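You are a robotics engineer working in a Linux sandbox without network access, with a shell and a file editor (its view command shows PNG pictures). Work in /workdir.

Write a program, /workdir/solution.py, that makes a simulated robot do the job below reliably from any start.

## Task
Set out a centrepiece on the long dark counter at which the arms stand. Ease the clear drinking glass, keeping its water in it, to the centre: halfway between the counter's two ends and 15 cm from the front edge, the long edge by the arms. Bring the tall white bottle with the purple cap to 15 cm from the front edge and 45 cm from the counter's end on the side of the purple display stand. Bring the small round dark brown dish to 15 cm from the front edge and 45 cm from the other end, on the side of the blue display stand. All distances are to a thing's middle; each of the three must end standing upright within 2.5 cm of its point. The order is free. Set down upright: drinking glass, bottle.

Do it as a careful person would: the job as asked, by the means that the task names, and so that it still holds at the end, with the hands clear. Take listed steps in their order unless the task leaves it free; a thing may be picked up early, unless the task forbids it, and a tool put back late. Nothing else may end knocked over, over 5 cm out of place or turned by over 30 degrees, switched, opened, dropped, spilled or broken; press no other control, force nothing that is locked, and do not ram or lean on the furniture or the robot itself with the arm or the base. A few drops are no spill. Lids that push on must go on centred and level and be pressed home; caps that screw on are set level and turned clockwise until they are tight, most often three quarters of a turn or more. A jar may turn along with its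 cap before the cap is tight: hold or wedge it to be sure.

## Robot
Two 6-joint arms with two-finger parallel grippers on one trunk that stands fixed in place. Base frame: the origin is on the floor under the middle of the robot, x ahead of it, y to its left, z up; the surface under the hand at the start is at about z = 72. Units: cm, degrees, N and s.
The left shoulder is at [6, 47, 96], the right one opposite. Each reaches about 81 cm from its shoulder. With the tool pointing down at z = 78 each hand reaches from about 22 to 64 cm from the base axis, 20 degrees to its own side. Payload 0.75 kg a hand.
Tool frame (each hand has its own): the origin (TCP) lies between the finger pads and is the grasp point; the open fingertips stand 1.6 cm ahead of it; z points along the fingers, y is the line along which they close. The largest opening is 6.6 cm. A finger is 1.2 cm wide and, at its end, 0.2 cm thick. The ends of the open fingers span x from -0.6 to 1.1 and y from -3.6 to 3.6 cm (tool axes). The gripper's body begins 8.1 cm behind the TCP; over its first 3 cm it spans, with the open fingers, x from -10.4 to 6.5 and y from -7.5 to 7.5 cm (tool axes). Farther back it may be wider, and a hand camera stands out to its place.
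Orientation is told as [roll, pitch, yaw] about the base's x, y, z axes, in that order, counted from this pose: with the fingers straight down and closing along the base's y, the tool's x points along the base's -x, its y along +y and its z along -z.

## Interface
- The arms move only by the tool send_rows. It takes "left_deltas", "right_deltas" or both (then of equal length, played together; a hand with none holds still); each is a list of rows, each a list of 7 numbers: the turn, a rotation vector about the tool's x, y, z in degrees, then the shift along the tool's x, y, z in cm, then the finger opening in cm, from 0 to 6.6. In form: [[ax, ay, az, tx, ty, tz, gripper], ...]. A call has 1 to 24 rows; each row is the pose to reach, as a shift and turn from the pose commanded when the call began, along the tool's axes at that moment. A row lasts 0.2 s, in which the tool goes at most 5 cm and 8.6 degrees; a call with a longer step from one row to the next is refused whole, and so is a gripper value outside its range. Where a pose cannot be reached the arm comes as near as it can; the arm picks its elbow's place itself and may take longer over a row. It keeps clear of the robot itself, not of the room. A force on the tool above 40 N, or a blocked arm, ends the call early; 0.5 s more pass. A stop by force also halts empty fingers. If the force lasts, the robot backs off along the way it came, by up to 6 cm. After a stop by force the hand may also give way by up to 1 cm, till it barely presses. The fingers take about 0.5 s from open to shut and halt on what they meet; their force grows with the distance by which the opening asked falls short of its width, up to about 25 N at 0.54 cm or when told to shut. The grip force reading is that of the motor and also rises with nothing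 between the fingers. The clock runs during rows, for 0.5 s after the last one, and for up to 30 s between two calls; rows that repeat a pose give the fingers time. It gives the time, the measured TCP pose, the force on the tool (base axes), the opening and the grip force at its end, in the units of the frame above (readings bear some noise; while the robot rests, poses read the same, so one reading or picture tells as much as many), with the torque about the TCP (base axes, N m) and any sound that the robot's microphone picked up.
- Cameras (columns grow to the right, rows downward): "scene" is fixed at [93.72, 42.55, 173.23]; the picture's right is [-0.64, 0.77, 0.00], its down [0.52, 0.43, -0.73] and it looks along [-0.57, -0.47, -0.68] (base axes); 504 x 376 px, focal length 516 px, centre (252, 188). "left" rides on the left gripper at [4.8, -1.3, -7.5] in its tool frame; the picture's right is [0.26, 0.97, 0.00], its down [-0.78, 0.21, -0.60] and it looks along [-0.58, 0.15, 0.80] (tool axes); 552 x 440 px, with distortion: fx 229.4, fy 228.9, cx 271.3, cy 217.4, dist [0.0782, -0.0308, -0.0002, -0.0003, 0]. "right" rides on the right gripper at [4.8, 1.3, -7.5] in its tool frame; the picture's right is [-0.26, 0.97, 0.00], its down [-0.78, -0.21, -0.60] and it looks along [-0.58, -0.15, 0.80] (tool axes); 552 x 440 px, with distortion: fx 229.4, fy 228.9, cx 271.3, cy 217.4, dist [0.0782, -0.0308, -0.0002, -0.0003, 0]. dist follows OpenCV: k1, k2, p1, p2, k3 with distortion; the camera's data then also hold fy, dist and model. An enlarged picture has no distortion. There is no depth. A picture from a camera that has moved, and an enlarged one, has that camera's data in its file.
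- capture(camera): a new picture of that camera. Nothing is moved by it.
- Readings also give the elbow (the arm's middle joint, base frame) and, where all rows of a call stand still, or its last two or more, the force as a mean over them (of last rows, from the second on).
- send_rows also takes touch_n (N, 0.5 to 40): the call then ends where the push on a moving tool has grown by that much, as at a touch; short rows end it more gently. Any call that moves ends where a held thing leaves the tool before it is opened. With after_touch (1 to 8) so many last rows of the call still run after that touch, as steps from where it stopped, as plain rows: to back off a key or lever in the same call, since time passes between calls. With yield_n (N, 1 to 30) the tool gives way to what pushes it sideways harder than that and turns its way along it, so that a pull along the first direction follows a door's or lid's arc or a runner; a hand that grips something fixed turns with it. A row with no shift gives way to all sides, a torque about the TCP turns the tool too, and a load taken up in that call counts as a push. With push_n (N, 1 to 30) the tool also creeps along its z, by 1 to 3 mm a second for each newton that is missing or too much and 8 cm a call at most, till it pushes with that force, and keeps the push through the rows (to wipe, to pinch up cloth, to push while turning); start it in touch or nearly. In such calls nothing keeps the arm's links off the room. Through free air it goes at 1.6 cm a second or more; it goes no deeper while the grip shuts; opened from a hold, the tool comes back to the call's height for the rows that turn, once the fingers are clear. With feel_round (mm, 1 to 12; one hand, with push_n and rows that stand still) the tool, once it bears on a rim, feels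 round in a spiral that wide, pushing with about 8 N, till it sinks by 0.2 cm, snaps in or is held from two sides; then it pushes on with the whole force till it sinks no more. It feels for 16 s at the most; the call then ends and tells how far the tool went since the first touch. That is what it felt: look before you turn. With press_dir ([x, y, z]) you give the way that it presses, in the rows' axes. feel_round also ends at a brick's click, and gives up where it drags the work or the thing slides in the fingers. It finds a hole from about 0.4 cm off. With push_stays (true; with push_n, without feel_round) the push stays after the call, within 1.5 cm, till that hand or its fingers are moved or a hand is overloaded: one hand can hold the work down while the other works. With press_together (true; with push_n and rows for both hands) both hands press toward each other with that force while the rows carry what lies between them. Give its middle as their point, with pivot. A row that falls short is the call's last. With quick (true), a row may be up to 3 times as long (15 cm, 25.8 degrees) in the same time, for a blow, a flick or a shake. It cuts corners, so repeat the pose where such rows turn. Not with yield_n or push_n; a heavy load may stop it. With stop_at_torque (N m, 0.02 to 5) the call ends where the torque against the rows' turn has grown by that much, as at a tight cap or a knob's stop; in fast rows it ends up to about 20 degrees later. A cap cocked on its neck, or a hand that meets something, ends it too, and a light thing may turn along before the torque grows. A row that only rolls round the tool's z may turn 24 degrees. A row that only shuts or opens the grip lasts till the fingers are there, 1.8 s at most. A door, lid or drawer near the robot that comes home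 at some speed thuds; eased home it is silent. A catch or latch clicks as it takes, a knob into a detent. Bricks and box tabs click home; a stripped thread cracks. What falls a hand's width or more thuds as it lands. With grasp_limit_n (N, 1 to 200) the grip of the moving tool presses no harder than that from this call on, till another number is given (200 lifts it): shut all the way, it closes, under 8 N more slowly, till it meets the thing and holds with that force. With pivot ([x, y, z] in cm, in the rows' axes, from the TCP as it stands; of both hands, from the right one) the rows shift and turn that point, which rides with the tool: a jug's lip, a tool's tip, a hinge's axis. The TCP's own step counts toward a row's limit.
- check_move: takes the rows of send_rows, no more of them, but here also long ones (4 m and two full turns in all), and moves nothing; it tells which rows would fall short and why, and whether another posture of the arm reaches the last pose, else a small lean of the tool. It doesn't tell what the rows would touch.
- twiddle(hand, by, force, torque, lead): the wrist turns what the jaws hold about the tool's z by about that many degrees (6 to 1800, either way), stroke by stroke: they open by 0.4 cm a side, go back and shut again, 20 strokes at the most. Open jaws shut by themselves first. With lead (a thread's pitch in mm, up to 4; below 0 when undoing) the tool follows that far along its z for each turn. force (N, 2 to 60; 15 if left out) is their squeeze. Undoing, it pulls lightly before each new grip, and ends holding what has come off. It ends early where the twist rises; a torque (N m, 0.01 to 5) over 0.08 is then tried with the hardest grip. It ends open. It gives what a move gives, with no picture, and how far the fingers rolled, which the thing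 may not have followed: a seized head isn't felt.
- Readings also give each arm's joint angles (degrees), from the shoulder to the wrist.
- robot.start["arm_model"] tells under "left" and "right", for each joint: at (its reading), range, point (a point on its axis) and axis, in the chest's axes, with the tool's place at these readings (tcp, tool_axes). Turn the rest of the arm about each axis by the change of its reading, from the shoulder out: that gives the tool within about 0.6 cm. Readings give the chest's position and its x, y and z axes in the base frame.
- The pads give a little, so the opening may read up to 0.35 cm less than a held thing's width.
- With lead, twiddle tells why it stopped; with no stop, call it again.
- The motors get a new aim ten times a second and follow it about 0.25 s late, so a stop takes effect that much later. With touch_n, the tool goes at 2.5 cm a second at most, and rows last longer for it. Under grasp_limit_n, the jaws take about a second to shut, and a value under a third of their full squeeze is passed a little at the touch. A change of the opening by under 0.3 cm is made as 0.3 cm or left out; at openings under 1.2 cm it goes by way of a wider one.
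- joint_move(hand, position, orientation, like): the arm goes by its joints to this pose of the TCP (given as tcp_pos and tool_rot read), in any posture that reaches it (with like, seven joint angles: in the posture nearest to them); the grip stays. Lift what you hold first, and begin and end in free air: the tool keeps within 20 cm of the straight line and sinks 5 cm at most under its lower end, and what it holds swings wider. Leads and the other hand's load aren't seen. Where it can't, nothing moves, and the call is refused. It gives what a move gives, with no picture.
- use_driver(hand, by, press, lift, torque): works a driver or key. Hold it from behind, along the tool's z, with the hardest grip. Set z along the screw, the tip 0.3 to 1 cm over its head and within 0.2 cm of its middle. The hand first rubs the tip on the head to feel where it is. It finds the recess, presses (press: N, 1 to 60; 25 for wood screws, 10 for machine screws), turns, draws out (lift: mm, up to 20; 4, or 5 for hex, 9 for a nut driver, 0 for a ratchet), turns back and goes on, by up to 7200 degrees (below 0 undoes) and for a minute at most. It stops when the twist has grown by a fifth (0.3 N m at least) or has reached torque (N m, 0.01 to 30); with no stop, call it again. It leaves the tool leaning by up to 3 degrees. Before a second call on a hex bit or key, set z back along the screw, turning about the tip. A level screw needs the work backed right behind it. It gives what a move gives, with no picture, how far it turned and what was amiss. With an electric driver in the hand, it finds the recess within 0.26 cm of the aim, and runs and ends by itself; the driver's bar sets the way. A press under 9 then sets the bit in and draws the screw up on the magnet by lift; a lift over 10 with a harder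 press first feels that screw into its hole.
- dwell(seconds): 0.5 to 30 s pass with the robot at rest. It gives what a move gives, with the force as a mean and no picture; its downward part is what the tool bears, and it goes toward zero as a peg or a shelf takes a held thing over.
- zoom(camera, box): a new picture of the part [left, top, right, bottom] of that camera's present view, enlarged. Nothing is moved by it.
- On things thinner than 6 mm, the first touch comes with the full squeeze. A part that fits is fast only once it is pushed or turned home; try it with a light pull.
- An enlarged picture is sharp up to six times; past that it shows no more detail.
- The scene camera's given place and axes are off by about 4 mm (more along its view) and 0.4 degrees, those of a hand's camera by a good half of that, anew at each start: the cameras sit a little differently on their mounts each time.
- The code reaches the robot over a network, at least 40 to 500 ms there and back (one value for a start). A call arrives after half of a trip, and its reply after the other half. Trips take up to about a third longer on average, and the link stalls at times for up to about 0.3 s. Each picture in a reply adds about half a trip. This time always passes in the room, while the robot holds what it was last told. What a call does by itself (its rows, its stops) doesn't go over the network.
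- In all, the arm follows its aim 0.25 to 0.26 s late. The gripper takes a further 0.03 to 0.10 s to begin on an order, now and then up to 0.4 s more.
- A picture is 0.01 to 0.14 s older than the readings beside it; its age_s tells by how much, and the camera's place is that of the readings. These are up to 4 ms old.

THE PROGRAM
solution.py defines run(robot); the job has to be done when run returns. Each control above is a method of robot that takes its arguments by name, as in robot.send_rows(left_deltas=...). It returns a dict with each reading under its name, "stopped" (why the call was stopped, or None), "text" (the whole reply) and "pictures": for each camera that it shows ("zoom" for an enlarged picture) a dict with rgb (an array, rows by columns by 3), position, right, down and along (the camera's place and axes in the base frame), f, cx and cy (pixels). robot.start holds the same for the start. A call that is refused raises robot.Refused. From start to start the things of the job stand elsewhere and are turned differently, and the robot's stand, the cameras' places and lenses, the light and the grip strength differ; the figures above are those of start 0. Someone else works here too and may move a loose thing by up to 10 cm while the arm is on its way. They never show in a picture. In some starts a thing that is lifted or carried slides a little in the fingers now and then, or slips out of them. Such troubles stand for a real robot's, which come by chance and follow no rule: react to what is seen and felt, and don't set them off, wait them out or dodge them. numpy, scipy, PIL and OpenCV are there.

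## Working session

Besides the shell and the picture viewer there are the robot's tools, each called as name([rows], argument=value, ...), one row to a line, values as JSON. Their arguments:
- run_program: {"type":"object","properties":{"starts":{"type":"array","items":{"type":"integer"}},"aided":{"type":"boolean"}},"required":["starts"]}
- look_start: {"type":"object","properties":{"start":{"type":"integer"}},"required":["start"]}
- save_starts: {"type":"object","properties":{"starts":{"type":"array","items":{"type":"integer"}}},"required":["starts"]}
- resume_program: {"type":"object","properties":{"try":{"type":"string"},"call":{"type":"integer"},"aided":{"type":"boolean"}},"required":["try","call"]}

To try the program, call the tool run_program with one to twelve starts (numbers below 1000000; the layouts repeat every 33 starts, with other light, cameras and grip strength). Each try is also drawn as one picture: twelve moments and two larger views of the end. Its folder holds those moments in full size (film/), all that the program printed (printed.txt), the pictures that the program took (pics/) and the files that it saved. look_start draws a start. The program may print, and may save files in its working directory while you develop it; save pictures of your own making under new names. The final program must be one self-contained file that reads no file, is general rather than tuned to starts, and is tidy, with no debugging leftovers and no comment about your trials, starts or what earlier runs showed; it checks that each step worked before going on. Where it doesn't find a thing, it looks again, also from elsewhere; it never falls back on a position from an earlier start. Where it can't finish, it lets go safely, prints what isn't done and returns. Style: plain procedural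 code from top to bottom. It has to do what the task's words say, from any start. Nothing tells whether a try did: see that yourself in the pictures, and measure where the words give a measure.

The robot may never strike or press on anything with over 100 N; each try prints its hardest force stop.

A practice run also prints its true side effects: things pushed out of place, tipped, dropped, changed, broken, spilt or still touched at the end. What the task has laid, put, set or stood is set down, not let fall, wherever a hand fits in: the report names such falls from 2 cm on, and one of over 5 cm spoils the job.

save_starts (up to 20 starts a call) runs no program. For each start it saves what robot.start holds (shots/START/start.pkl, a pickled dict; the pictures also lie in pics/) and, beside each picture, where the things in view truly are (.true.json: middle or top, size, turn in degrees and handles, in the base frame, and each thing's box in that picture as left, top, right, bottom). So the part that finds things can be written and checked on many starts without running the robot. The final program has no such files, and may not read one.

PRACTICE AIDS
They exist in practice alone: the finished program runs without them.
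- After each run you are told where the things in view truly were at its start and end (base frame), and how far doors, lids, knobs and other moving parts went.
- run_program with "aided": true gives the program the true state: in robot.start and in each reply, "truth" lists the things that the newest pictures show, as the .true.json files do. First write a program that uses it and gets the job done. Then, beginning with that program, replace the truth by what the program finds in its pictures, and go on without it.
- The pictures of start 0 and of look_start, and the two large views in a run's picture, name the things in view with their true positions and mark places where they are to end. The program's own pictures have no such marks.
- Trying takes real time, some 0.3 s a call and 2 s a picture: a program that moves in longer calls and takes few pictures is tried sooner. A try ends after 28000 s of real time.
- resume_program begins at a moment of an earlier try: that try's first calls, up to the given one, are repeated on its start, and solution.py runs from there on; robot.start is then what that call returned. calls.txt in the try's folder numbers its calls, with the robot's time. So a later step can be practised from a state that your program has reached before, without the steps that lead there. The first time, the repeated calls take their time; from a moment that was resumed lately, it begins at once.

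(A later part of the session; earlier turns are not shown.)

run_program(starts=[132,133,134,135,136,137,138,139,140,141], aided=false)

```text
start 132: the program ran to its end; ended at 234 s after 229 calls; force stops 0; side effects: none; picture: runs/012_start132/film.png
truly, at the start (base frame, cm): drinking glass middle [34.0, -54.8, 78.2], turned -102.0 degrees; table top top [59.8, -10.0, 72.0], turned -90.0 degrees; lotion bottle middle [29.2, 1.9, 84.4], turned 170.0 degrees; small dish middle [35.8, -40.2, 73.6], turned 27.0 degrees; bottle cap middle [29.2, 1.9, 96.3], turned 170.0 degrees
truly, at the end (base frame, cm): drinking glass middle [40.1, -9.3, 78.2], turned -31.0 degrees; table top top [59.8, -10.0, 72.0], turned -90.0 degrees; lotion bottle middle [38.9, 7.6, 84.4], turned -178.0 degrees; small dish middle [39.4, -27.7, 73.6], turned 36.0 degrees; bottle cap middle [38.9, 7.6, 96.3], turned -178.0 degrees
truly, parts that move: barcode scanner trigger turns from 0 (shut) to 12 (open) degrees: -0 at the start, -0 to -0 on the way, -0 at the end; ink pad lid turns from 0 (shut) to 178 (open) degrees: 178 at the start, 178 to 178 on the way, 178 at the end; back half of the hundred years paperback turns from 0 (shut) to 178 (open) degrees: -0 at the start, -0 to -0 on the way, -0 at the end; back half of the business basics paperback turns from 0 (shut) to 178 (open) degrees: -0 at the start, -0 to -0 on the way, -0 at the end; front half of the school diaries paperback turns from 0 (shut) to 178 (open) degrees: -0 at the start, -0 to -0 on the way, -0 at the end; back half of the highland journeys paperback turns from 0 (shut) to 178 (open) degrees: -0 at the start, -0 to -0 on the way, -0 at the end; back half of the writing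 handbook hardback turns from 0 (shut) to 178 (open) degrees: -0 at the start, -0 to -0 on the way, -0 at the end; back half of the world letters paperback turns from 0 (shut) to 178 (open) degrees: -0 at the start, -0 to -0 on the way, -0 at the end
Done: the bottle stands 0.4 cm from its point.
Done: the dish stands 0.9 cm from its point.
Done: the glass stands 1.1 cm from its point.

start 133: the program ran to its end; ended at 397 s after 341 calls; force stops 0; side effects: none; picture: runs/012_start133/film.png
truly, at the start (base frame, cm): drinking glass middle [54.3, -33.1, 78.2], turned -77.0 degrees; table top top [59.8, -10.0, 72.0], turned -90.0 degrees; lotion bottle middle [50.5, 17.1, 84.4], turned -11.0 degrees; small dish middle [32.7, -21.2, 73.6], turned 87.0 degrees; bottle cap middle [50.5, 17.1, 96.3], turned -11.0 degrees; sponge middle [53.0, -57.0, 73.6]; barcode scanner trigger middle [54.1, -67.5, 84.5], turned to -0.0 degrees (shut 0.0, open 12.0); barcode scanner middle [57.5, -67.5, 81.6], turned -90.0 degrees; slip pad middle [54.8, 30.0, 72.4], turned 2.0 degrees
truly, at the end (base frame, cm): drinking glass middle [39.0, -9.0, 78.2], turned -72.0 degrees; table top top [59.8, -10.0, 72.0], turned -90.0 degrees; lotion bottle middle [39.6, 7.6, 84.4], turned -25.0 degrees; small dish middle [38.9, -27.4, 73.6], turned 92.0 degrees; bottle cap middle [39.6, 7.6, 96.3], turned -25.0 degrees
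truly, parts that move: barcode scanner trigger turns from 0 (shut) to 12 (open) degrees: -0 at the start, -0 to -0 on the way, -0 at the end; ink pad lid turns from 0 (shut) to 178 (open) degrees: 178 at the start, 178 to 178 on the way, 178 at the end; back half of the hundred years paperback turns from 0 (shut) to 178 (open) degrees: -0 at the start, -0 to -0 on the way, -0 at the end; back half of the business basics paperback turns from 0 (shut) to 178 (open) degrees: -0 at the start, -0 to -0 on the way, -0 at the end; back half of the writing handbook hardback turns from 0 (shut) to 178 (open) degrees: -0 at the start, -0 to -0 on the way, -0 at the end; front half of the school diaries paperback turns from 0 (shut) to 178 (open) degrees: -0 at the start, -0 to -0 on the way, -0 at the end; back half of the highland journeys paperback turns from 0 (shut) to 178 (open) degrees: -0 at the start, -0 to -0 on the way, -0 at the end; back half of the world letters paperback turns from 0 (shut) to 178 (open) degrees: -0 at the start, -0 to -0 on the way, -0 at the end
The glass shifted in the fingers and was set down; looking again.
The glass shifted in the fingers and was set down; looking again.
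Done: the bottle stands 0.4 cm from its point.
Done: the dish stands 0.5 cm from its point.
Done: the glass stands 0.9 cm from its point.

start 134: the program ran to its end; ended at 199 s after 229 calls; force stops 0; side effects: none; picture: runs/012_start134/film.png
truly, at the start (base frame, cm): drinking glass middle [36.6, -23.4, 78.2], turned -83.0 degrees; table top top [64.7, 0.0, 72.0], turned -90.0 degrees; lotion bottle middle [42.8, 43.6, 84.4], turned 169.0 degrees; small dish middle [44.0, -10.3, 73.6], turned 76.0 degrees; bottle cap middle [42.8, 43.6, 96.3], turned 169.0 degrees
truly, at the end (base frame, cm): drinking glass middle [45.2, 0.0, 78.2], turned -50.0 degrees; lotion bottle middle [43.3, 17.5, 84.4], turned 136.0 degrees; small dish middle [44.5, -17.6, 73.6], turned 119.0 degrees; bottle cap middle [43.3, 17.5, 96.3], turned 136.0 degrees
truly, parts that move: barcode scanner trigger turns from 0 (shut) to 12 (open) degrees: -0 at the start, -0 to -0 on the way, -0 at the end; ink pad lid turns from 0 (shut) to 178 (open) degrees: 178 at the start, 178 to 178 on the way, 178 at the end; back half of the highland journeys paperback turns from 0 (shut) to 178 (open) degrees: -0 at the start, -0 to -0 on the way, -0 at the end; back half of the hundred years paperback turns from 0 (shut) to 178 (open) degrees: -0 at the start, -0 to -0 on the way, -0 at the end; back half of the business basics paperback turns from 0 (shut) to 178 (open) degrees: -0 at the start, -0 to -0 on the way, -0 at the end; front half of the school diaries paperback turns from 0 (shut) to 178 (open) degrees: -0 at the start, -0 to -0 on the way, -0 at the end; back half of the writing handbook hardback turns from 0 (shut) to 178 (open) degrees: -0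 at the start, -0 to -0 on the way, -0 at the end; back half of the world letters paperback turns from 0 (shut) to 178 (open) degrees: -0 at the start, -0 to -0 on the way, -0 at the end
Done: the bottle stands 1.0 cm from its point.
Done: the dish stands 0.7 cm from its point.
Done: the glass stands 1.2 cm from its point.

start 135: the program ran to its end; ended at 204 s after 222 calls; force stops 0; side effects: none; picture: runs/012_start135/film.png
truly, at the start (base frame, cm): drinking glass middle [33.9, -39.7, 78.2], turned -106.0 degrees; table top top [59.7, 0.0, 72.0], turned -90.0 degrees; lotion bottle middle [32.1, 32.9, 84.4], turned 157.0 degrees; small dish middle [29.6, -18.9, 73.6], turned -134.0 degrees; bottle cap middle [32.1, 32.9, 96.3], turned 157.0 degrees; sponge middle [53.0, -47.0, 73.6]
truly, at the end (base frame, cm): drinking glass middle [39.3, -1.2, 78.2], turned -68.0 degrees; lotion bottle middle [39.0, 17.6, 84.4], turned 164.0 degrees; small dish middle [39.6, -17.3, 73.6], turned -137.0 degrees; bottle cap middle [39.0, 17.6, 96.3], turned 164.0 degrees; barcode scanner trigger middle [54.1, -57.5, 84.5], turned to -0.0 degrees (shut 0.0, open 12.0); barcode scanner middle [57.5, -57.5, 81.6], turned -90.0 degrees
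truly, parts that move: barcode scanner trigger turns from 0 (shut) to 12 (open) degrees: -0 at the start, -0 to -0 on the way, -0 at the end; ink pad lid turns from 0 (shut) to 178 (open) degrees: 178 at the start, 178 to 178 on the way, 178 at the end; back half of the hundred years paperback turns from 0 (shut) to 178 (open) degrees: -0 at the start, -0 to -0 on the way, -0 at the end; back half of the business basics paperback turns from 0 (shut) to 178 (open) degrees: -0 at the start, -0 to -0 on the way, -0 at the end; front half of the school diaries paperback turns from 0 (shut) to 178 (open) degrees: -0 at the start, -0 to -0 on the way, -0 at the end; back half of the highland journeys paperback turns from 0 (shut) to 178 (open) degrees: -0 at the start, -0 to -0 on the way, -0 at the end
Done: the bottle stands 0.8 cm from its point.
Done: the dish stands 0.5 cm from its point.
Done: the glass stands 0.7 cm from its point.

start 136: the program ran to its end; ended at 209 s after 225 calls; force stops 0; side effects: none; picture: runs/012_start136/film.png
truly, at the start (base frame, cm): drinking glass middle [40.5, -61.7, 78.2], turned -87.0 degrees; table top top [59.8, -10.0, 72.0], turned -90.0 degrees; lotion bottle middle [29.5, 16.9, 84.4], turned -39.0 degrees; small dish middle [35.3, -24.6, 73.6], turned -122.0 degrees; bottle cap middle [29.5, 16.9, 96.3], turned -39.0 degrees; sponge middle [53.0, -57.0, 73.6]; barcode scanner trigger middle [54.1, -67.5, 84.5], turned to -0.0 degrees (shut 0.0, open 12.0); barcode scanner middle [57.5, -67.5, 81.6], turned -90.0 degrees
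truly, at the end (base frame, cm): drinking glass middle [39.1, -8.9, 78.2], turned -20.0 degrees; table top top [59.8, -10.0, 72.0], turned -90.0 degrees; lotion bottle middle [38.9, 8.3, 84.4], turned -38.0 degrees; small dish middle [38.4, -26.6, 73.6], turned -122.0 degrees; bottle cap middle [38.9, 8.3, 96.3], turned -38.0 degrees
truly, parts that move: barcode scanner trigger turns from 0 (shut) to 12 (open) degrees: -0 at the start, -0 to -0 on the way, -0 at the end; ink pad lid turns from 0 (shut) to 178 (open) degrees: 178 at the start, 178 to 178 on the way, 178 at the end; back half of the hundred years paperback turns from 0 (shut) to 178 (open) degrees: -0 at the start, -0 to -0 on the way, -0 at the end; back half of the business basics paperback turns from 0 (shut) to 178 (open) degrees: -0 at the start, -0 to -0 on the way, -0 at the end; back half of the writing handbook hardback turns from 0 (shut) to 178 (open) degrees: -0 at the start, -0 to -0 on the way, -0 at the end; back half of the highland journeys paperback turns from 0 (shut) to 178 (open) degrees: -0 at the start, -0 to -0 on the way, -0 at the end; front half of the school diaries paperback turns from 0 (shut) to 178 (open) degrees: -0 at the start, -0 to -0 on the way, -0 at the end; back half of the world letters paperback turns from 0 (shut) to 178 (open) degrees: -0 at the start, -0 to -0 on the way, -0 at the end
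Done: the bottle stands 1.3 cm from its point.
Done: the dish stands 0.9 cm from its point.
Done: the glass stands 1.0 cm from its point.

start 137: the program ran to its end; ended at 273 s after 223 calls; force stops 0; side effects: none; picture: runs/012_start137/film.png
truly, at the start (base frame, cm): drinking glass middle [48.8, -39.9, 78.2], turned -80.0 degrees; table top top [54.8, -5.0, 72.0], turned -90.0 degrees; lotion bottle middle [38.6, 32.5, 84.4], turned 9.0 degrees; small dish middle [41.1, -18.2, 73.6], turned 171.0 degrees; bottle cap middle [38.6, 32.5, 96.3], turned 9.0 degrees; sponge middle [48.0, -52.0, 73.6]; barcode scanner trigger middle [49.1, -62.5, 84.5], turned to -0.0 degrees (shut 0.0, open 12.0); barcode scanner middle [52.5, -62.5, 81.6], turned -90.0 degrees; slip pad middle [49.8, 35.0, 72.4], turned 2.0 degrees
truly, at the end (base frame, cm): drinking glass middle [34.0, -5.2, 78.2], turned -32.0 degrees; table top top [54.8, -5.0, 72.0], turned -90.0 degrees; lotion bottle middle [34.0, 12.9, 84.4], turned -18.0 degrees; small dish middle [34.5, -22.8, 73.6], turned 175.0 degrees; bottle cap middle [34.0, 12.9, 96.4], turned -18.0 degrees; barcode scanner trigger middle [49.1, -62.5, 84.5], turned to -0.0 degrees (shut 0.0, open 12.0); barcode scanner middle [52.5, -62.5, 81.6], turned -90.0 degrees
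truly, parts that move: barcode scanner trigger turns from 0 (shut) to 12 (open) degrees: -0 at the start, -0 to -0 on the way, -0 at the end; ink pad lid turns from 0 (shut) to 178 (open) degrees: 178 at the start, 178 to 178 on the way, 178 at the end; back half of the hundred years paperback turns from 0 (shut) to 178 (open) degrees: -0 at the start, -0 to -0 on the way, -0 at the end; back half of the business basics paperback turns from 0 (shut) to 178 (open) degrees: -0 at the start, -0 to -0 on the way, -0 at the end; back half of the writing handbook hardback turns from 0 (shut) to 178 (open) degrees: -0 at the start, -0 to -0 on the way, -0 at the end; front half of the school diaries paperback turns from 0 (shut) to 178 (open) degrees: -0 at the start, -0 to -0 on the way, -0 at the end; back half of the highland journeys paperback turns from 0 (shut) to 178 (open) degrees: -0 at the start, -0 to -0 on the way, -0 at the end; back half of the world letters paperback turns from 0 (shut) to 178 (open) degrees: -0 at the start, -0 to -0 on the way, -0 at the end
Done: the bottle stands 0.9 cm from its point.
Done: the dish stands 0.5 cm from its point.
Done: the glass stands 0.3 cm from its point.

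start 138: the program ran to its end; ended at 231 s after 233 calls; force stops 0; side effects: none; picture: runs/012_start138/film.png
truly, at the start (base frame, cm): drinking glass middle [46.8, -32.5, 78.2], turned -54.0 degrees; table top top [59.7, -5.0, 72.0], turned -90.0 degrees; lotion bottle middle [34.2, 13.7, 84.4], turned -26.0 degrees; small dish middle [36.3, -18.5, 73.6], turned 11.0 degrees; bottle cap middle [34.2, 13.7, 96.3], turned -26.0 degrees
truly, at the end (base frame, cm): drinking glass middle [39.9, -4.3, 78.2], turned -11.0 degrees; table top top [59.7, -5.0, 72.0], turned -90.0 degrees; lotion bottle middle [39.5, 12.4, 84.4], turned -23.0 degrees; small dish middle [39.3, -22.6, 73.6], turned 29.0 degrees; bottle cap middle [39.5, 12.4, 96.3], turned -23.0 degrees; barcode scanner trigger middle [54.1, -62.5, 84.5], turned to -0.0 degrees (shut 0.0, open 12.0)
truly, parts that move: barcode scanner trigger turns from 0 (shut) to 12 (open) degrees: -0 at the start, -0 to -0 on the way, -0 at the end; ink pad lid turns from 0 (shut) to 178 (open) degrees: 178 at the start, 178 to 178 on the way, 178 at the end; back half of the hundred years paperback turns from 0 (shut) to 178 (open) degrees: -0 at the start, -0 to -0 on the way, -0 at the end; back half of the business basics paperback turns from 0 (shut) to 178 (open) degrees: -0 at the start, -0 to -0 on the way, -0 at the end; back half of the writing handbook hardback turns from 0 (shut) to 178 (open) degrees: -0 at the start, -0 to -0 on the way, -0 at the end; back half of the highland journeys paperback turns from 0 (shut) to 178 (open) degrees: -0 at the start, -0 to -0 on the way, -0 at the end; front half of the school diaries paperback turns from 0 (shut) to 178 (open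) degrees: -0 at the start, -0 to -0 on the way, -0 at the end; back half of the world letters paperback turns from 0 (shut) to 178 (open) degrees: -0 at the start, -0 to -0 on the way, -0 at the end
The fingers did not get round the dish; looking again.
Done: the bottle stands 0.1 cm from its point.
Done: the dish stands 0.5 cm from its point.
Done: the glass stands 1.2 cm from its point.

start 139: the program ran to its end; ended at 274 s after 231 calls; force stops 0; side effects: none; picture: runs/012_start139/film.png
truly, at the start (base frame, cm): drinking glass middle [40.8, -48.3, 78.2], turned 167.0 degrees; table top top [64.7, 0.0, 72.0], turned -90.0 degrees; lotion bottle middle [51.3, 24.2, 84.4], turned -169.0 degrees; small dish middle [36.0, -34.3, 73.6], turned 63.0 degrees; bottle cap middle [51.3, 24.2, 96.3], turned -169.0 degrees; barcode scanner middle [62.5, -57.5, 81.6], turned -90.0 degrees; sponge middle [58.0, -47.0, 73.6]
truly, at the end (base frame, cm): drinking glass middle [44.0, 0.2, 78.2], turned -133.0 degrees; table top top [64.7, 0.0, 72.0], turned -90.0 degrees; lotion bottle middle [43.5, 17.2, 84.4], turned 179.0 degrees; small dish middle [43.8, -17.1, 73.6], turned 92.0 degrees; bottle cap middle [43.5, 17.2, 96.3], turned 179.0 degrees
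truly, parts that move: barcode scanner trigger turns from 0 (shut) to 12 (open) degrees: -0 at the start, -0 to -0 on the way, -0 at the end; back half of the hundred years paperback turns from 0 (shut) to 178 (open) degrees: -0 at the start, -0 to -0 on the way, -0 at the end; back half of the business basics paperback turns from 0 (shut) to 178 (open) degrees: -0 at the start, -0 to -0 on the way, -0 at the end; ink pad lid turns from 0 (shut) to 178 (open) degrees: 178 at the start, 178 to 178 on the way, 178 at the end; back half of the highland journeys paperback turns from 0 (shut) to 178 (open) degrees: -0 at the start, -0 to -0 on the way, -0 at the end; back half of the world letters paperback turns from 0 (shut) to 178 (open) degrees: -0 at the start, -0 to -0 on the way, -0 at the end; front half of the home almanac paperback turns from 0 (shut) to 178 (open) degrees: -0 at the start, -0 to -0 on the way, -0 at the end; front half of the old prose paperback turns from 0 (shut) to 178 (open) degrees: -0 at the start, -0 to -0 on the way, -0 at the end
Done: the bottle stands 1.0 cm from its point.
Done: the dish stands 0.4 cm from its point.
Done: the glass stands 0.3 cm from its point.

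start 140: the program ran to its end; ended at 303 s after 317 calls; force stops 0; side effects: none; picture: runs/012_start140/film.png
truly, at the start (base frame, cm): drinking glass middle [33.1, -61.0, 78.2], turned -175.0 degrees; table top top [54.7, -5.0, 72.0], turned -90.0 degrees; lotion bottle middle [23.9, 15.9, 84.4], turned -114.0 degrees; small dish middle [31.8, -35.0, 73.6], turned 35.0 degrees; bottle cap middle [23.9, 15.9, 96.3], turned -114.0 degrees; sponge middle [48.0, -52.0, 73.6]; barcode scanner trigger middle [49.1, -62.5, 84.5], turned to -0.0 degrees (shut 0.0, open 12.0); barcode scanner middle [52.5, -62.5, 81.6], turned -90.0 degrees
truly, at the end (base frame, cm): drinking glass middle [34.0, -5.3, 78.2], turned -74.0 degrees; table top top [54.7, -5.0, 72.0], turned -90.0 degrees; lotion bottle middle [34.2, 11.7, 84.4], turned -105.0 degrees; small dish middle [34.0, -22.5, 73.6], turned 76.0 degrees; bottle cap middle [34.2, 11.7, 96.3], turned -105.0 degrees; barcode scanner trigger middle [49.1, -62.5, 84.5], turned to -0.0 degrees (shut 0.0, open 12.0); barcode scanner middle [52.5, -62.5, 81.6], turned -90.0 degrees
truly, parts that move: barcode scanner trigger turns from 0 (shut) to 12 (open) degrees: -0 at the start, -0 to -0 on the way, -0 at the end; ink pad lid turns from 0 (shut) to 178 (open) degrees: 178 at the start, 178 to 178 on the way, 178 at the end; back half of the hundred years paperback turns from 0 (shut) to 178 (open) degrees: -0 at the start, -0 to -0 on the way, -0 at the end; back half of the business basics paperback turns from 0 (shut) to 178 (open) degrees: -0 at the start, -0 to -0 on the way, -0 at the end; front half of the school diaries paperback turns from 0 (shut) to 178 (open) degrees: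 -0 at the start, -0 to -0 on the way, -0 at the end; back half of the writing handbook hardback turns from 0 (shut) to 178 (open) degrees: -0 at the start, -0 to -0 on the way, -0 at the end; back half of the highland journeys paperback turns from 0 (shut) to 178 (open) degrees: -0 at the start, -0 to -0 on the way, -0 at the end; back half of the world letters paperback turns from 0 (shut) to 178 (open) degrees: -0 at the start, -0 to -0 on the way, -0 at the end
The glass shifted in the fingers and was set down; looking again.
The glass shifted in the fingers and was set down; looking again.
Done: the bottle stands 0.4 cm from its point.
Done: the dish stands 0.7 cm from its point.
Done: the glass stands 0.3 cm from its point.

start 141: the program ran to its end; ended at 261 s after 220 calls; force stops 0; side effects: none; picture: runs/012_start141/film.png
truly, at the start (base frame, cm): drinking glass middle [42.3, -41.6, 78.2], turned 16.0 degrees; table top top [54.8, -10.0, 72.0], turned -90.0 degrees; lotion bottle middle [23.6, 18.5, 84.4], turned 62.0 degrees; small dish middle [23.7, -40.0, 73.6], turned -19.0 degrees; bottle cap middle [23.6, 18.5, 96.3], turned 62.0 degrees; barcode scanner trigger middle [49.1, -67.5, 84.5], turned to -0.0 degrees (shut 0.0, open 12.0); sponge middle [48.0, -57.0, 73.6]; barcode scanner middle [52.5, -67.5, 81.6], turned -90.0 degrees
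truly, at the end (base frame, cm): drinking glass middle [33.7, -9.4, 78.2], turned 55.0 degrees; table top top [54.8, -10.0, 72.0], turned -90.0 degrees; lotion bottle middle [34.2, 7.1, 84.4], turned 65.0 degrees; small dish middle [34.7, -27.1, 73.6], turned -59.0 degrees; barcode scanner trigger middle [49.1, -67.5, 84.5], turned to -0.0 degrees (shut 0.0, open 12.0); bottle cap middle [34.2, 7.1, 96.3], turned 65.0 degrees
truly, parts that move: barcode scanner trigger turns from 0 (shut) to 12 (open) degrees: -0 at the start, -0 to -0 on the way, -0 at the end; ink pad lid turns from 0 (shut) to 178 (open) degrees: 178 at the start, 178 to 178 on the way, 178 at the end; back half of the hundred years paperback turns from 0 (shut) to 178 (open) degrees: -0 at the start, -0 to -0 on the way, -0 at the end; back half of the business basics paperback turns from 0 (shut) to 178 (open) degrees: -0 at the start, -0 to -0 on the way, -0 at the end; front half of the school diaries paperback turns from 0 (shut) to 178 (open) degrees: -0 at the start, -0 to -0 on the way, -0 at the end; back half of the highland journeys paperback turns from 0 (shut) to 178 (open) degrees: -0 at the start, -0 to -0 on the way, -0 at the end
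Done: the bottle stands 0.6 cm from its point.
Done: the dish stands 0.1 cm from its point.
Done: the glass stands 0.8 cm from its point.
```

View /workdir/runs/012_start133/film.png

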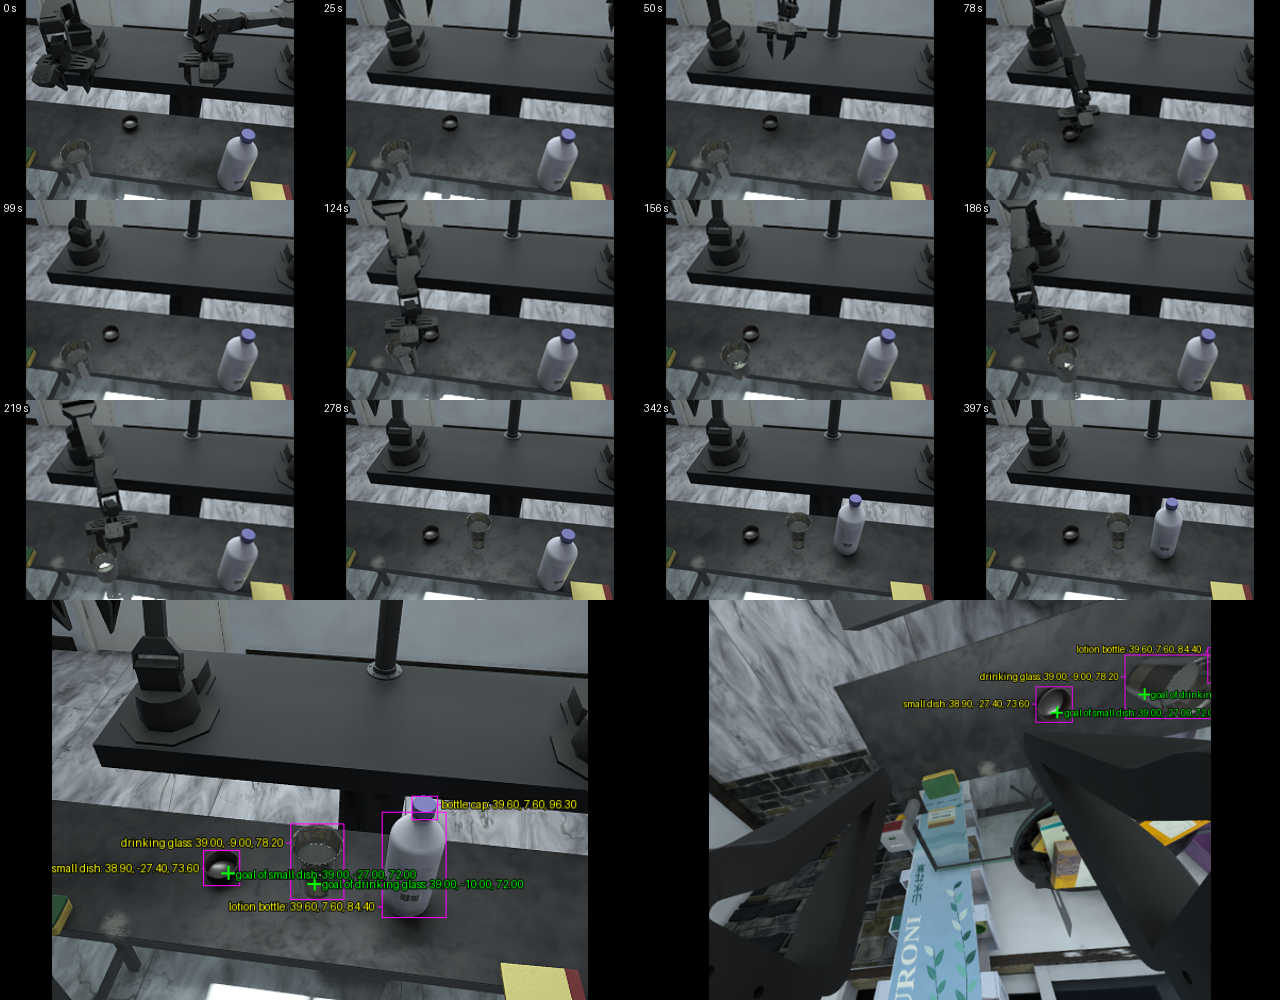

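run_program(starts=[142,143,144,145,146,147,148,149,150,151], aided=false)

```text
start 142: the program ran to its end; ended at 269 s after 256 calls; force stops 0; side effects: none; picture: runs/013_start142/film.png
truly, at the start (base frame, cm): drinking glass middle [34.5, -43.1, 78.2], turned -4.0 degrees; lotion bottle middle [45.4, 13.7, 84.4], turned 132.0 degrees; small dish middle [38.9, -22.6, 73.6], turned 35.0 degrees; bottle cap middle [45.4, 13.7, 96.3], turned 132.0 degrees; sponge middle [58.0, -57.0, 73.6]; barcode scanner middle [62.5, -67.5, 81.6], turned -90.0 degrees
truly, at the end (base frame, cm): drinking glass middle [43.7, -10.5, 78.2], turned 41.0 degrees; lotion bottle middle [43.5, 7.9, 84.4], turned 125.0 degrees; small dish middle [44.9, -27.5, 73.6], turned 62.0 degrees
truly, parts that move: barcode scanner trigger turns from 0 (shut) to 12 (open) degrees: -0 at the start, -0 to -0 on the way, -0 at the end; back half of the hundred years paperback turns from 0 (shut) to 178 (open) degrees: -0 at the start, -0 to -0 on the way, -0 at the end; back half of the business basics paperback turns from 0 (shut) to 178 (open) degrees: -0 at the start, -0 to -0 on the way, -0 at the end; back half of the highland journeys paperback turns from 0 (shut) to 178 (open) degrees: -0 at the start, -0 to -0 on the way, -0 at the end; front half of the school diaries paperback turns from 0 (shut) to 178 (open) degrees: -0 at the start, -0 to -0 on the way, -0 at the end; back half of the world letters paperback turns from 0 (shut) to 178 (open) degrees: -0 at the start, -0 to -0 on the way, -0 at the end
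The glass shifted in the fingers and was set down; looking again.
Done: the bottle stands 0.7 cm from its point.
Done: the dish stands 0.6 cm from its point.
Done: the glass stands 0.5 cm from its point.

start 143: the program ran to its end; ended at 230 s after 249 calls; force stops 0; side effects: none; picture: runs/013_start143/film.png
truly, at the start (base frame, cm): drinking glass middle [49.5, -35.6, 78.2], turned 91.0 degrees; table top top [64.7, -10.0, 72.0], turned -90.0 degrees; lotion bottle middle [38.7, 9.0, 84.4], turned 71.0 degrees; small dish middle [38.2, -39.5, 73.6], turned 112.0 degrees; bottle cap middle [38.7, 9.0, 96.3], turned 71.0 degrees; sponge middle [58.0, -57.0, 73.6]; barcode scanner middle [62.5, -67.5, 81.6], turned -90.0 degrees
truly, at the end (base frame, cm): drinking glass middle [44.0, -10.5, 78.2], turned 122.0 degrees; lotion bottle middle [43.7, 6.7, 84.4], turned 76.0 degrees; small dish middle [44.2, -27.5, 73.6], turned 134.0 degrees
truly, parts that move: barcode scanner trigger turns from 0 (shut) to 12 (open) degrees: -0 at the start, -0 to -0 on the way, -0 at the end; back half of the hundred years paperback turns from 0 (shut) to 178 (open) degrees: -0 at the start, -0 to -0 on the way, -0 at the end; back half of the business basics paperback turns from 0 (shut) to 178 (open) degrees: -0 at the start, -0 to -0 on the way, -0 at the end; front half of the school diaries paperback turns from 0 (shut) to 178 (open) degrees: -0 at the start, -0 to -0 on the way, -0 at the end; back half of the highland journeys paperback turns from 0 (shut) to 178 (open) degrees: -0 at the start, -0 to -0 on the way, -0 at the end; back half of the world letters paperback turns from 0 (shut) to 178 (open) degrees: -0 at the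 start, -0 to -0 on the way, -0 at the end
The glass shifted in the fingers and was set down; looking again.
Done: the bottle stands 0.7 cm from its point.
Done: the dish stands 0.4 cm from its point.
Done: the glass stands 0.3 cm from its point.

start 144: the program ran to its end; ended at 265 s after 224 calls; force stops 0; side effects: none; picture: runs/013_start144/film.png
truly, at the start (base frame, cm): drinking glass middle [30.5, -58.7, 78.2], turned -178.0 degrees; table top top [59.8, -10.0, 72.0], turned -90.0 degrees; lotion bottle middle [40.6, 14.7, 84.4], turned 109.0 degrees; small dish middle [31.8, -30.7, 73.6], turned 108.0 degrees; bottle cap middle [40.6, 14.7, 96.3], turned 109.0 degrees; sponge middle [53.0, -57.0, 73.6]; barcode scanner middle [57.5, -67.5, 81.6], turned -90.0 degrees
truly, at the end (base frame, cm): drinking glass middle [38.9, -9.8, 78.2], turned -104.0 degrees; table top top [59.8, -10.0, 72.0], turned -90.0 degrees; lotion bottle middle [38.3, 7.1, 84.4], turned 102.0 degrees; small dish middle [38.6, -26.7, 73.6], turned 120.0 degrees; bottle cap middle [38.3, 7.1, 96.3], turned 102.0 degrees
truly, parts that move: barcode scanner trigger turns from 0 (shut) to 12 (open) degrees: -0 at the start, -0 to -0 on the way, -0 at the end; ink pad lid turns from 0 (shut) to 178 (open) degrees: 178 at the start, 178 to 178 on the way, 178 at the end; back half of the hundred years paperback turns from 0 (shut) to 178 (open) degrees: -0 at the start, -0 to -0 on the way, -0 at the end; back half of the business basics paperback turns from 0 (shut) to 178 (open) degrees: -0 at the start, -0 to -0 on the way, -0 at the end; back half of the highland journeys paperback turns from 0 (shut) to 178 (open) degrees: -0 at the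 start, -0 to -0 on the way, -0 at the end; front half of the school diaries paperback turns from 0 (shut) to 178 (open) degrees: -0 at the start, -0 to -0 on the way, -0 at the end
Done: the bottle stands 1.1 cm from its point.
Done: the dish stands 0.8 cm from its point.
Done: the glass stands 0.3 cm from its point.

start 145: the program ran to its end; ended at 226 s after 252 calls; force stops 0; side effects: none; picture: runs/013_start145/film.png
truly, at the start (base frame, cm): drinking glass middle [38.5, -52.3, 78.2], turned 130.0 degrees; table top top [59.8, -5.0, 72.0], turned -90.0 degrees; lotion bottle middle [34.7, 21.8, 84.4], turned 37.0 degrees; small dish middle [30.0, -35.1, 73.6], turned -98.0 degrees; bottle cap middle [34.7, 21.8, 96.3], turned 37.0 degrees; sponge middle [53.0, -52.0, 73.6]; barcode scanner trigger middle [54.1, -62.5, 84.5], turned to -0.0 degrees (shut 0.0, open 12.0); barcode scanner middle [57.5, -62.5, 81.6], turned -90.0 degrees
truly, at the end (base frame, cm): drinking glass middle [39.1, -5.4, 78.2], turned -169.0 degrees; table top top [59.8, -5.0, 72.0], turned -90.0 degrees; lotion bottle middle [39.1, 12.0, 84.4], turned 32.0 degrees; small dish middle [38.9, -22.2, 73.6], turned -78.0 degrees; bottle cap middle [39.1, 12.0, 96.3], turned 32.0 degrees; barcode scanner trigger middle [54.1, -62.5, 84.5], turned to -0.0 degrees (shut 0.0, open 12.0)
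truly, parts that move: barcode scanner trigger turns from 0 (shut) to 12 (open) degrees: -0 at the start, -0 to -0 on the way, -0 at the end; ink pad lid turns from 0 (shut) to 178 (open) degrees: 178 at the start, 178 to 178 on the way, 178 at the end; back half of the hundred years paperback turns from 0 (shut) to 178 (open) degrees: -0 at the start, -0 to -0 on the way, -0 at the end; back half of the business basics paperback turns from 0 (shut) to 178 (open) degrees: -0 at the start, -0 to -0 on the way, -0 at the end; back half of the highland journeys paperback turns from 0 (shut) to 178 (open) degrees: -0 at the start, -0 to -0 on the way, -0 at the end; front half of the school diaries paperback turns from 0 (shut) to 178 (open) degrees: -0 at the start, -0 to -0 on the way, -0 at the end
The fingers did not get round the dish; looking again.
Done: the bottle stands 0.5 cm from its point.
Done: the dish stands 0.3 cm from its point.
Done: the glass stands 0.4 cm from its point.

start 146: the program ran to its end; ended at 241 s after 219 calls; force stops 0; side effects: none; picture: runs/013_start146/film.png
truly, at the start (base frame, cm): drinking glass middle [62.8, -41.9, 78.2], turned -83.0 degrees; table top top [59.7, -10.0, 72.0], turned -90.0 degrees; lotion bottle middle [51.7, 10.4, 84.4], turned 150.0 degrees; small dish middle [50.8, -26.3, 73.6], turned 64.0 degrees; bottle cap middle [51.7, 10.4, 96.3], turned 150.0 degrees; sponge middle [53.0, -57.0, 73.6]; barcode scanner trigger middle [54.1, -67.5, 84.5], turned to -0.0 degrees (shut 0.0, open 12.0); barcode scanner middle [57.5, -67.5, 81.6], turned -90.0 degrees
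truly, at the end (base frame, cm): drinking glass middle [39.2, -9.0, 78.2], turned -39.0 degrees; table top top [59.7, -10.0, 72.0], turned -90.0 degrees; lotion bottle middle [39.0, 6.8, 84.4], turned 140.0 degrees; small dish middle [38.9, -26.5, 73.6], turned 55.0 degrees
truly, parts that move: barcode scanner trigger turns from 0 (shut) to 12 (open) degrees: -0 at the start, -0 to -0 on the way, -0 at the end; ink pad lid turns from 0 (shut) to 178 (open) degrees: 178 at the start, 178 to 178 on the way, 178 at the end; back half of the business basics paperback turns from 0 (shut) to 178 (open) degrees: -0 at the start, -0 to -0 on the way, -0 at the end; back half of the hundred years paperback turns from 0 (shut) to 178 (open) degrees: -0 at the start, -0 to -0 on the way, -0 at the end; front half of the school diaries paperback turns from 0 (shut) to 178 (open) degrees: -0 at the start, -0 to -0 on the way, -0 at the end; back half of the highland journeys paperback turns from 0 (shut) to 178 (open) degrees: -0 at the start, -0 to -0 on the way, -0 at the end; back half of the world letters paperback turns from 0 (shut) to 178 (open) degrees: -0 at the start, -0 to -0 on the way, -0 at the end; back half of the writing handbook hardback turns from 0 (shut) to 178 (open) degrees: -0 at the start, -0 to -0 on the way, -0 at the end
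Done: the bottle stands 0.5 cm from its point.
Done: the dish stands 0.8 cm from its point.
Done: the glass stands 1.1 cm from its point.

start 147: the program ran to its end; ended at 394 s after 324 calls; force stops 0; side effects: none; picture: runs/013_start147/film.png
truly, at the start (base frame, cm): drinking glass middle [45.2, -43.1, 78.2], turned 70.0 degrees; table top top [59.7, -10.0, 72.0], turned -90.0 degrees; lotion bottle middle [31.9, 11.0, 84.4], turned 163.0 degrees; small dish middle [42.9, -30.4, 73.6], turned 7.0 degrees; bottle cap middle [31.9, 11.0, 96.3], turned 163.0 degrees; sponge middle [53.0, -57.0, 73.6]; barcode scanner middle [57.5, -67.5, 81.6], turned -90.0 degrees
truly, at the end (base frame, cm): drinking glass middle [39.3, -9.7, 78.2], turned 126.0 degrees; table top top [59.7, -10.0, 72.0], turned -90.0 degrees; lotion bottle middle [39.9, 5.7, 84.4], turned 166.0 degrees; small dish middle [39.2, -27.3, 73.6], turned 5.0 degrees
truly, parts that move: barcode scanner trigger turns from 0 (shut) to 12 (open) degrees: -0 at the start, -0 to -0 on the way, -0 at the end; ink pad lid turns from 0 (shut) to 178 (open) degrees: 178 at the start, 178 to 178 on the way, 178 at the end; back half of the hundred years paperback turns from 0 (shut) to 178 (open) degrees: -0 at the start, -0 to -0 on the way, -0 at the end; back half of the business basics paperback turns from 0 (shut) to 178 (open) degrees: -0 at the start, -0 to -0 on the way, -0 at the end; front half of the school diaries paperback turns from 0 (shut) to 178 (open) degrees: -0 at the start, -0 to -0 on the way, -0 at the end; back half of the writing handbook hardback turns from 0 (shut) to 178 (open) degrees: -0 at the start, -0 to -0 on the way, -0 at the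 end; back half of the highland journeys paperback turns from 0 (shut) to 178 (open) degrees: -0 at the start, -0 to -0 on the way, -0 at the end; back half of the world letters paperback turns from 0 (shut) to 178 (open) degrees: -0 at the start, -0 to -0 on the way, -0 at the end
The fingers did not get round the bottle; looking again.
The fingers did not get round the bottle; looking again.
Done: the bottle stands 1.0 cm from its point.
Done: the dish stands 0.5 cm from its point.
Done: the glass stands 0.6 cm from its point.

start 148: the program ran to its end; ended at 281 s after 252 calls; force stops 0; side effects: none; picture: runs/013_start148/film.png
truly, at the start (base frame, cm): drinking glass middle [51.8, -23.2, 78.2], turned -114.0 degrees; table top top [59.7, 0.0, 72.0], turned -90.0 degrees; lotion bottle middle [41.0, 35.2, 84.4], turned -102.0 degrees; small dish middle [31.3, -17.1, 73.6], turned -60.0 degrees; bottle cap middle [41.0, 35.2, 96.3], turned -102.0 degrees
truly, at the end (base frame, cm): drinking glass middle [39.8, 0.3, 78.2], turned -79.0 degrees; table top top [59.7, 0.0, 72.0], turned -90.0 degrees; lotion bottle middle [39.2, 17.1, 84.4], turned -125.0 degrees; small dish middle [39.8, -17.5, 73.6], turned -53.0 degrees; bottle cap middle [39.2, 17.1, 96.3], turned -125.0 degrees; barcode scanner trigger middle [54.1, -57.5, 84.5], turned to -0.0 degrees (shut 0.0, open 12.0); barcode scanner middle [57.5, -57.5, 81.6], turned -90.0 degrees
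truly, parts that move: barcode scanner trigger turns from 0 (shut) to 12 (open) degrees: -0 at the start, -0 to -0 on the way, -0 at the end; ink pad lid turns from 0 (shut) to 178 (open) degrees: 178 at the start, 178 to 178 on the way, 178 at the end; back half of the hundred years paperback turns from 0 (shut) to 178 (open) degrees: -0 at the start, -0 to -0 on the way, -0 at the end; back half of the business basics paperback turns from 0 (shut) to 178 (open) degrees: -0 at the start, -0 to -0 on the way, -0 at the end; front half of the school diaries paperback turns from 0 (shut) to 178 (open) degrees: -0 at the start, -0 to -0 on the way, -0 at the end; back half of the writing handbook hardback turns from 0 (shut) to 178 (open) degrees: -0 at the start, -0 to -0 on the way, -0 at the end; back half of the highland journeys paperback turns from 0 (shut) to 178 (open) degrees: -0 at the start, -0 to -0 on the way, -0 at the end; back half of the world letters paperback turns from 0 (shut) to 178 (open) degrees: -0 at the start, -0 to -0 on the way, -0 at the end
The glass shifted in the fingers and was set down; looking again.
Done: the bottle stands 0.3 cm from its point.
Done: the dish stands 0.6 cm from its point.
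Done: the glass stands 0.7 cm from its point.

start 149: the program ran to its end; ended at 217 s after 222 calls; force stops 0; side effects: none; picture: runs/013_start149/film.png
truly, at the start (base frame, cm): drinking glass middle [42.2, -43.1, 78.2], turned 95.0 degrees; table top top [59.7, 0.0, 72.0], turned -90.0 degrees; lotion bottle middle [49.9, 25.7, 84.4], turned -18.0 degrees; small dish middle [33.0, -11.1, 73.6], turned -51.0 degrees; bottle cap middle [49.9, 25.7, 96.3], turned -18.0 degrees; sponge middle [53.0, -47.0, 73.6]
truly, at the end (base frame, cm): drinking glass middle [38.4, 1.2, 78.2], turned 132.0 degrees; table top top [59.7, 0.0, 72.0], turned -90.0 degrees; lotion bottle middle [39.6, 17.4, 84.4], turned -33.0 degrees; small dish middle [38.6, -16.5, 73.6], turned -51.0 degrees; bottle cap middle [39.6, 17.4, 96.3], turned -33.0 degrees; barcode scanner trigger middle [54.1, -57.5, 84.5], turned to -0.0 degrees (shut 0.0, open 12.0); barcode scanner middle [57.5, -57.5, 81.6], turned -90.0 degrees
truly, parts that move: barcode scanner trigger turns from 0 (shut) to 12 (open) degrees: -0 at the start, -0 to -0 on the way, -0 at the end; ink pad lid turns from 0 (shut) to 178 (open) degrees: 178 at the start, 178 to 178 on the way, 178 at the end; back half of the hundred years paperback turns from 0 (shut) to 178 (open) degrees: -0 at the start, -0 to -0 on the way, -0 at the end; back half of the business basics paperback turns from 0 (shut) to 178 (open) degrees: -0 at the start, -0 to -0 on the way, -0 at the end; front half of the school diaries paperback turns from 0 (shut) to 178 (open) degrees: -0 at the start, -0 to -0 on the way, -0 at the end; back half of the writing handbook hardback turns from 0 (shut) to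 178 (open) degrees: -0 at the start, -0 to -0 on the way, -0 at the end; back half of the highland journeys paperback turns from 0 (shut) to 178 (open) degrees: -0 at the start, -0 to -0 on the way, -0 at the end; back half of the world letters paperback turns from 0 (shut) to 178 (open) degrees: -0 at the start, -0 to -0 on the way, -0 at the end
The bottle shifted in the fingers and was set down; looking again.
Done: the bottle stands 0.1 cm from its point.
Done: the dish stands 0.6 cm from its point.
Done: the glass stands 0.9 cm from its point.

start 150: the program ran to its end; ended at 232 s after 213 calls; force stops 0; side effects: none; picture: runs/013_start150/film.png
truly, at the start (base frame, cm): drinking glass middle [37.1, -22.1, 78.2], turned -173.0 degrees; lotion bottle middle [28.7, 27.4, 84.4], turned 78.0 degrees; small dish middle [30.0, -10.0, 73.6], turned -97.0 degrees; bottle cap middle [28.7, 27.4, 96.3], turned 78.0 degrees; slip pad middle [54.8, 40.0, 72.4], turned 2.0 degrees
truly, at the end (base frame, cm): drinking glass middle [38.9, -0.9, 78.2], turned -165.0 degrees; lotion bottle middle [38.9, 17.5, 84.4], turned 87.0 degrees; small dish middle [38.6, -17.7, 73.6], turned -45.0 degrees; bottle cap middle [38.9, 17.5, 96.3], turned 87.0 degrees; barcode scanner trigger middle [54.1, -57.5, 84.5], turned to -0.0 degrees (shut 0.0, open 12.0); barcode scanner middle [57.5, -57.5, 81.6], turned -90.0 degrees
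truly, parts that move: barcode scanner trigger turns from 0 (shut) to 12 (open) degrees: -0 at the start, -0 to -0 on the way, -0 at the end; ink pad lid turns from 0 (shut) to 178 (open) degrees: 178 at the start, 178 to 178 on the way, 178 at the end; back half of the hundred years paperback turns from 0 (shut) to 178 (open) degrees: -0 at the start, -0 to -0 on the way, -0 at the end; back half of the business basics paperback turns from 0 (shut) to 178 (open) degrees: -0 at the start, -0 to -0 on the way, -0 at the end; front half of the school diaries paperback turns from 0 (shut) to 178 (open) degrees: -0 at the start, -0 to -0 on the way, -0 at the end; back half of the highland journeys paperback turns from 0 (shut) to 178 (open) degrees: -0 at the start, -0 to -0 on the way, -0 at the end
Done: the bottle stands 0.8 cm from its point.
Done: the dish stands 0.9 cm from its point.
Done: the glass stands 1.0 cm from its point.

start 151: the program ran to its end; ended at 238 s after 215 calls; force stops 0; side effects: none; picture: runs/013_start151/film.png
truly, at the start (base frame, cm): drinking glass middle [36.9, -45.2, 78.2], turned -135.0 degrees; table top top [59.8, -10.0, 72.0], turned -90.0 degrees; lotion bottle middle [29.6, 5.8, 84.4], turned 140.0 degrees; small dish middle [35.2, -25.8, 73.6], turned 82.0 degrees; bottle cap middle [29.6, 5.8, 96.3], turned 140.0 degrees; sponge middle [53.0, -57.0, 73.6]; barcode scanner trigger middle [54.1, -67.5, 84.5], turned to -0.0 degrees (shut 0.0, open 12.0); barcode scanner middle [57.5, -67.5, 81.6], turned -90.0 degrees
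truly, at the end (base frame, cm): drinking glass middle [39.6, -9.5, 78.2], turned -82.0 degrees; table top top [59.8, -10.0, 72.0], turned -90.0 degrees; lotion bottle middle [39.3, 8.2, 84.4], turned 150.0 degrees; small dish middle [39.7, -27.4, 73.6], turned 96.0 degrees; bottle cap middle [39.3, 8.2, 96.3], turned 150.0 degrees
truly, parts that move: barcode scanner trigger turns from 0 (shut) to 12 (open) degrees: -0 at the start, -0 to -0 on the way, -0 at the end; ink pad lid turns from 0 (shut) to 178 (open) degrees: 178 at the start, 178 to 178 on the way, 178 at the end; back half of the hundred years paperback turns from 0 (shut) to 178 (open) degrees: -0 at the start, -0 to -0 on the way, -0 at the end; back half of the business basics paperback turns from 0 (shut) to 178 (open) degrees: -0 at the start, -0 to -0 on the way, -0 at the end; back half of the writing handbook hardback turns from 0 (shut) to 178 (open) degrees: -0 at the start, -0 to -0 on the way, -0 at the end; back half of the highland journeys paperback turns from 0 (shut) to 178 (open) degrees: -0 at the start, -0 to -0 on the way, -0 at the end; front half of the school diaries paperback turns from 0 (shut) to 178 (open) degrees: -0 at the start, -0 to -0 on the way, -0 at the end; back half of the world letters paperback turns from 0 (shut) to 178 (open) degrees: -0 at the start, -0 to -0 on the way, -0 at the end
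Done: the bottle stands 0.7 cm from its point.
Done: the dish stands 0.5 cm from its point.
Done: the glass stands 0.6 cm from its point.
```

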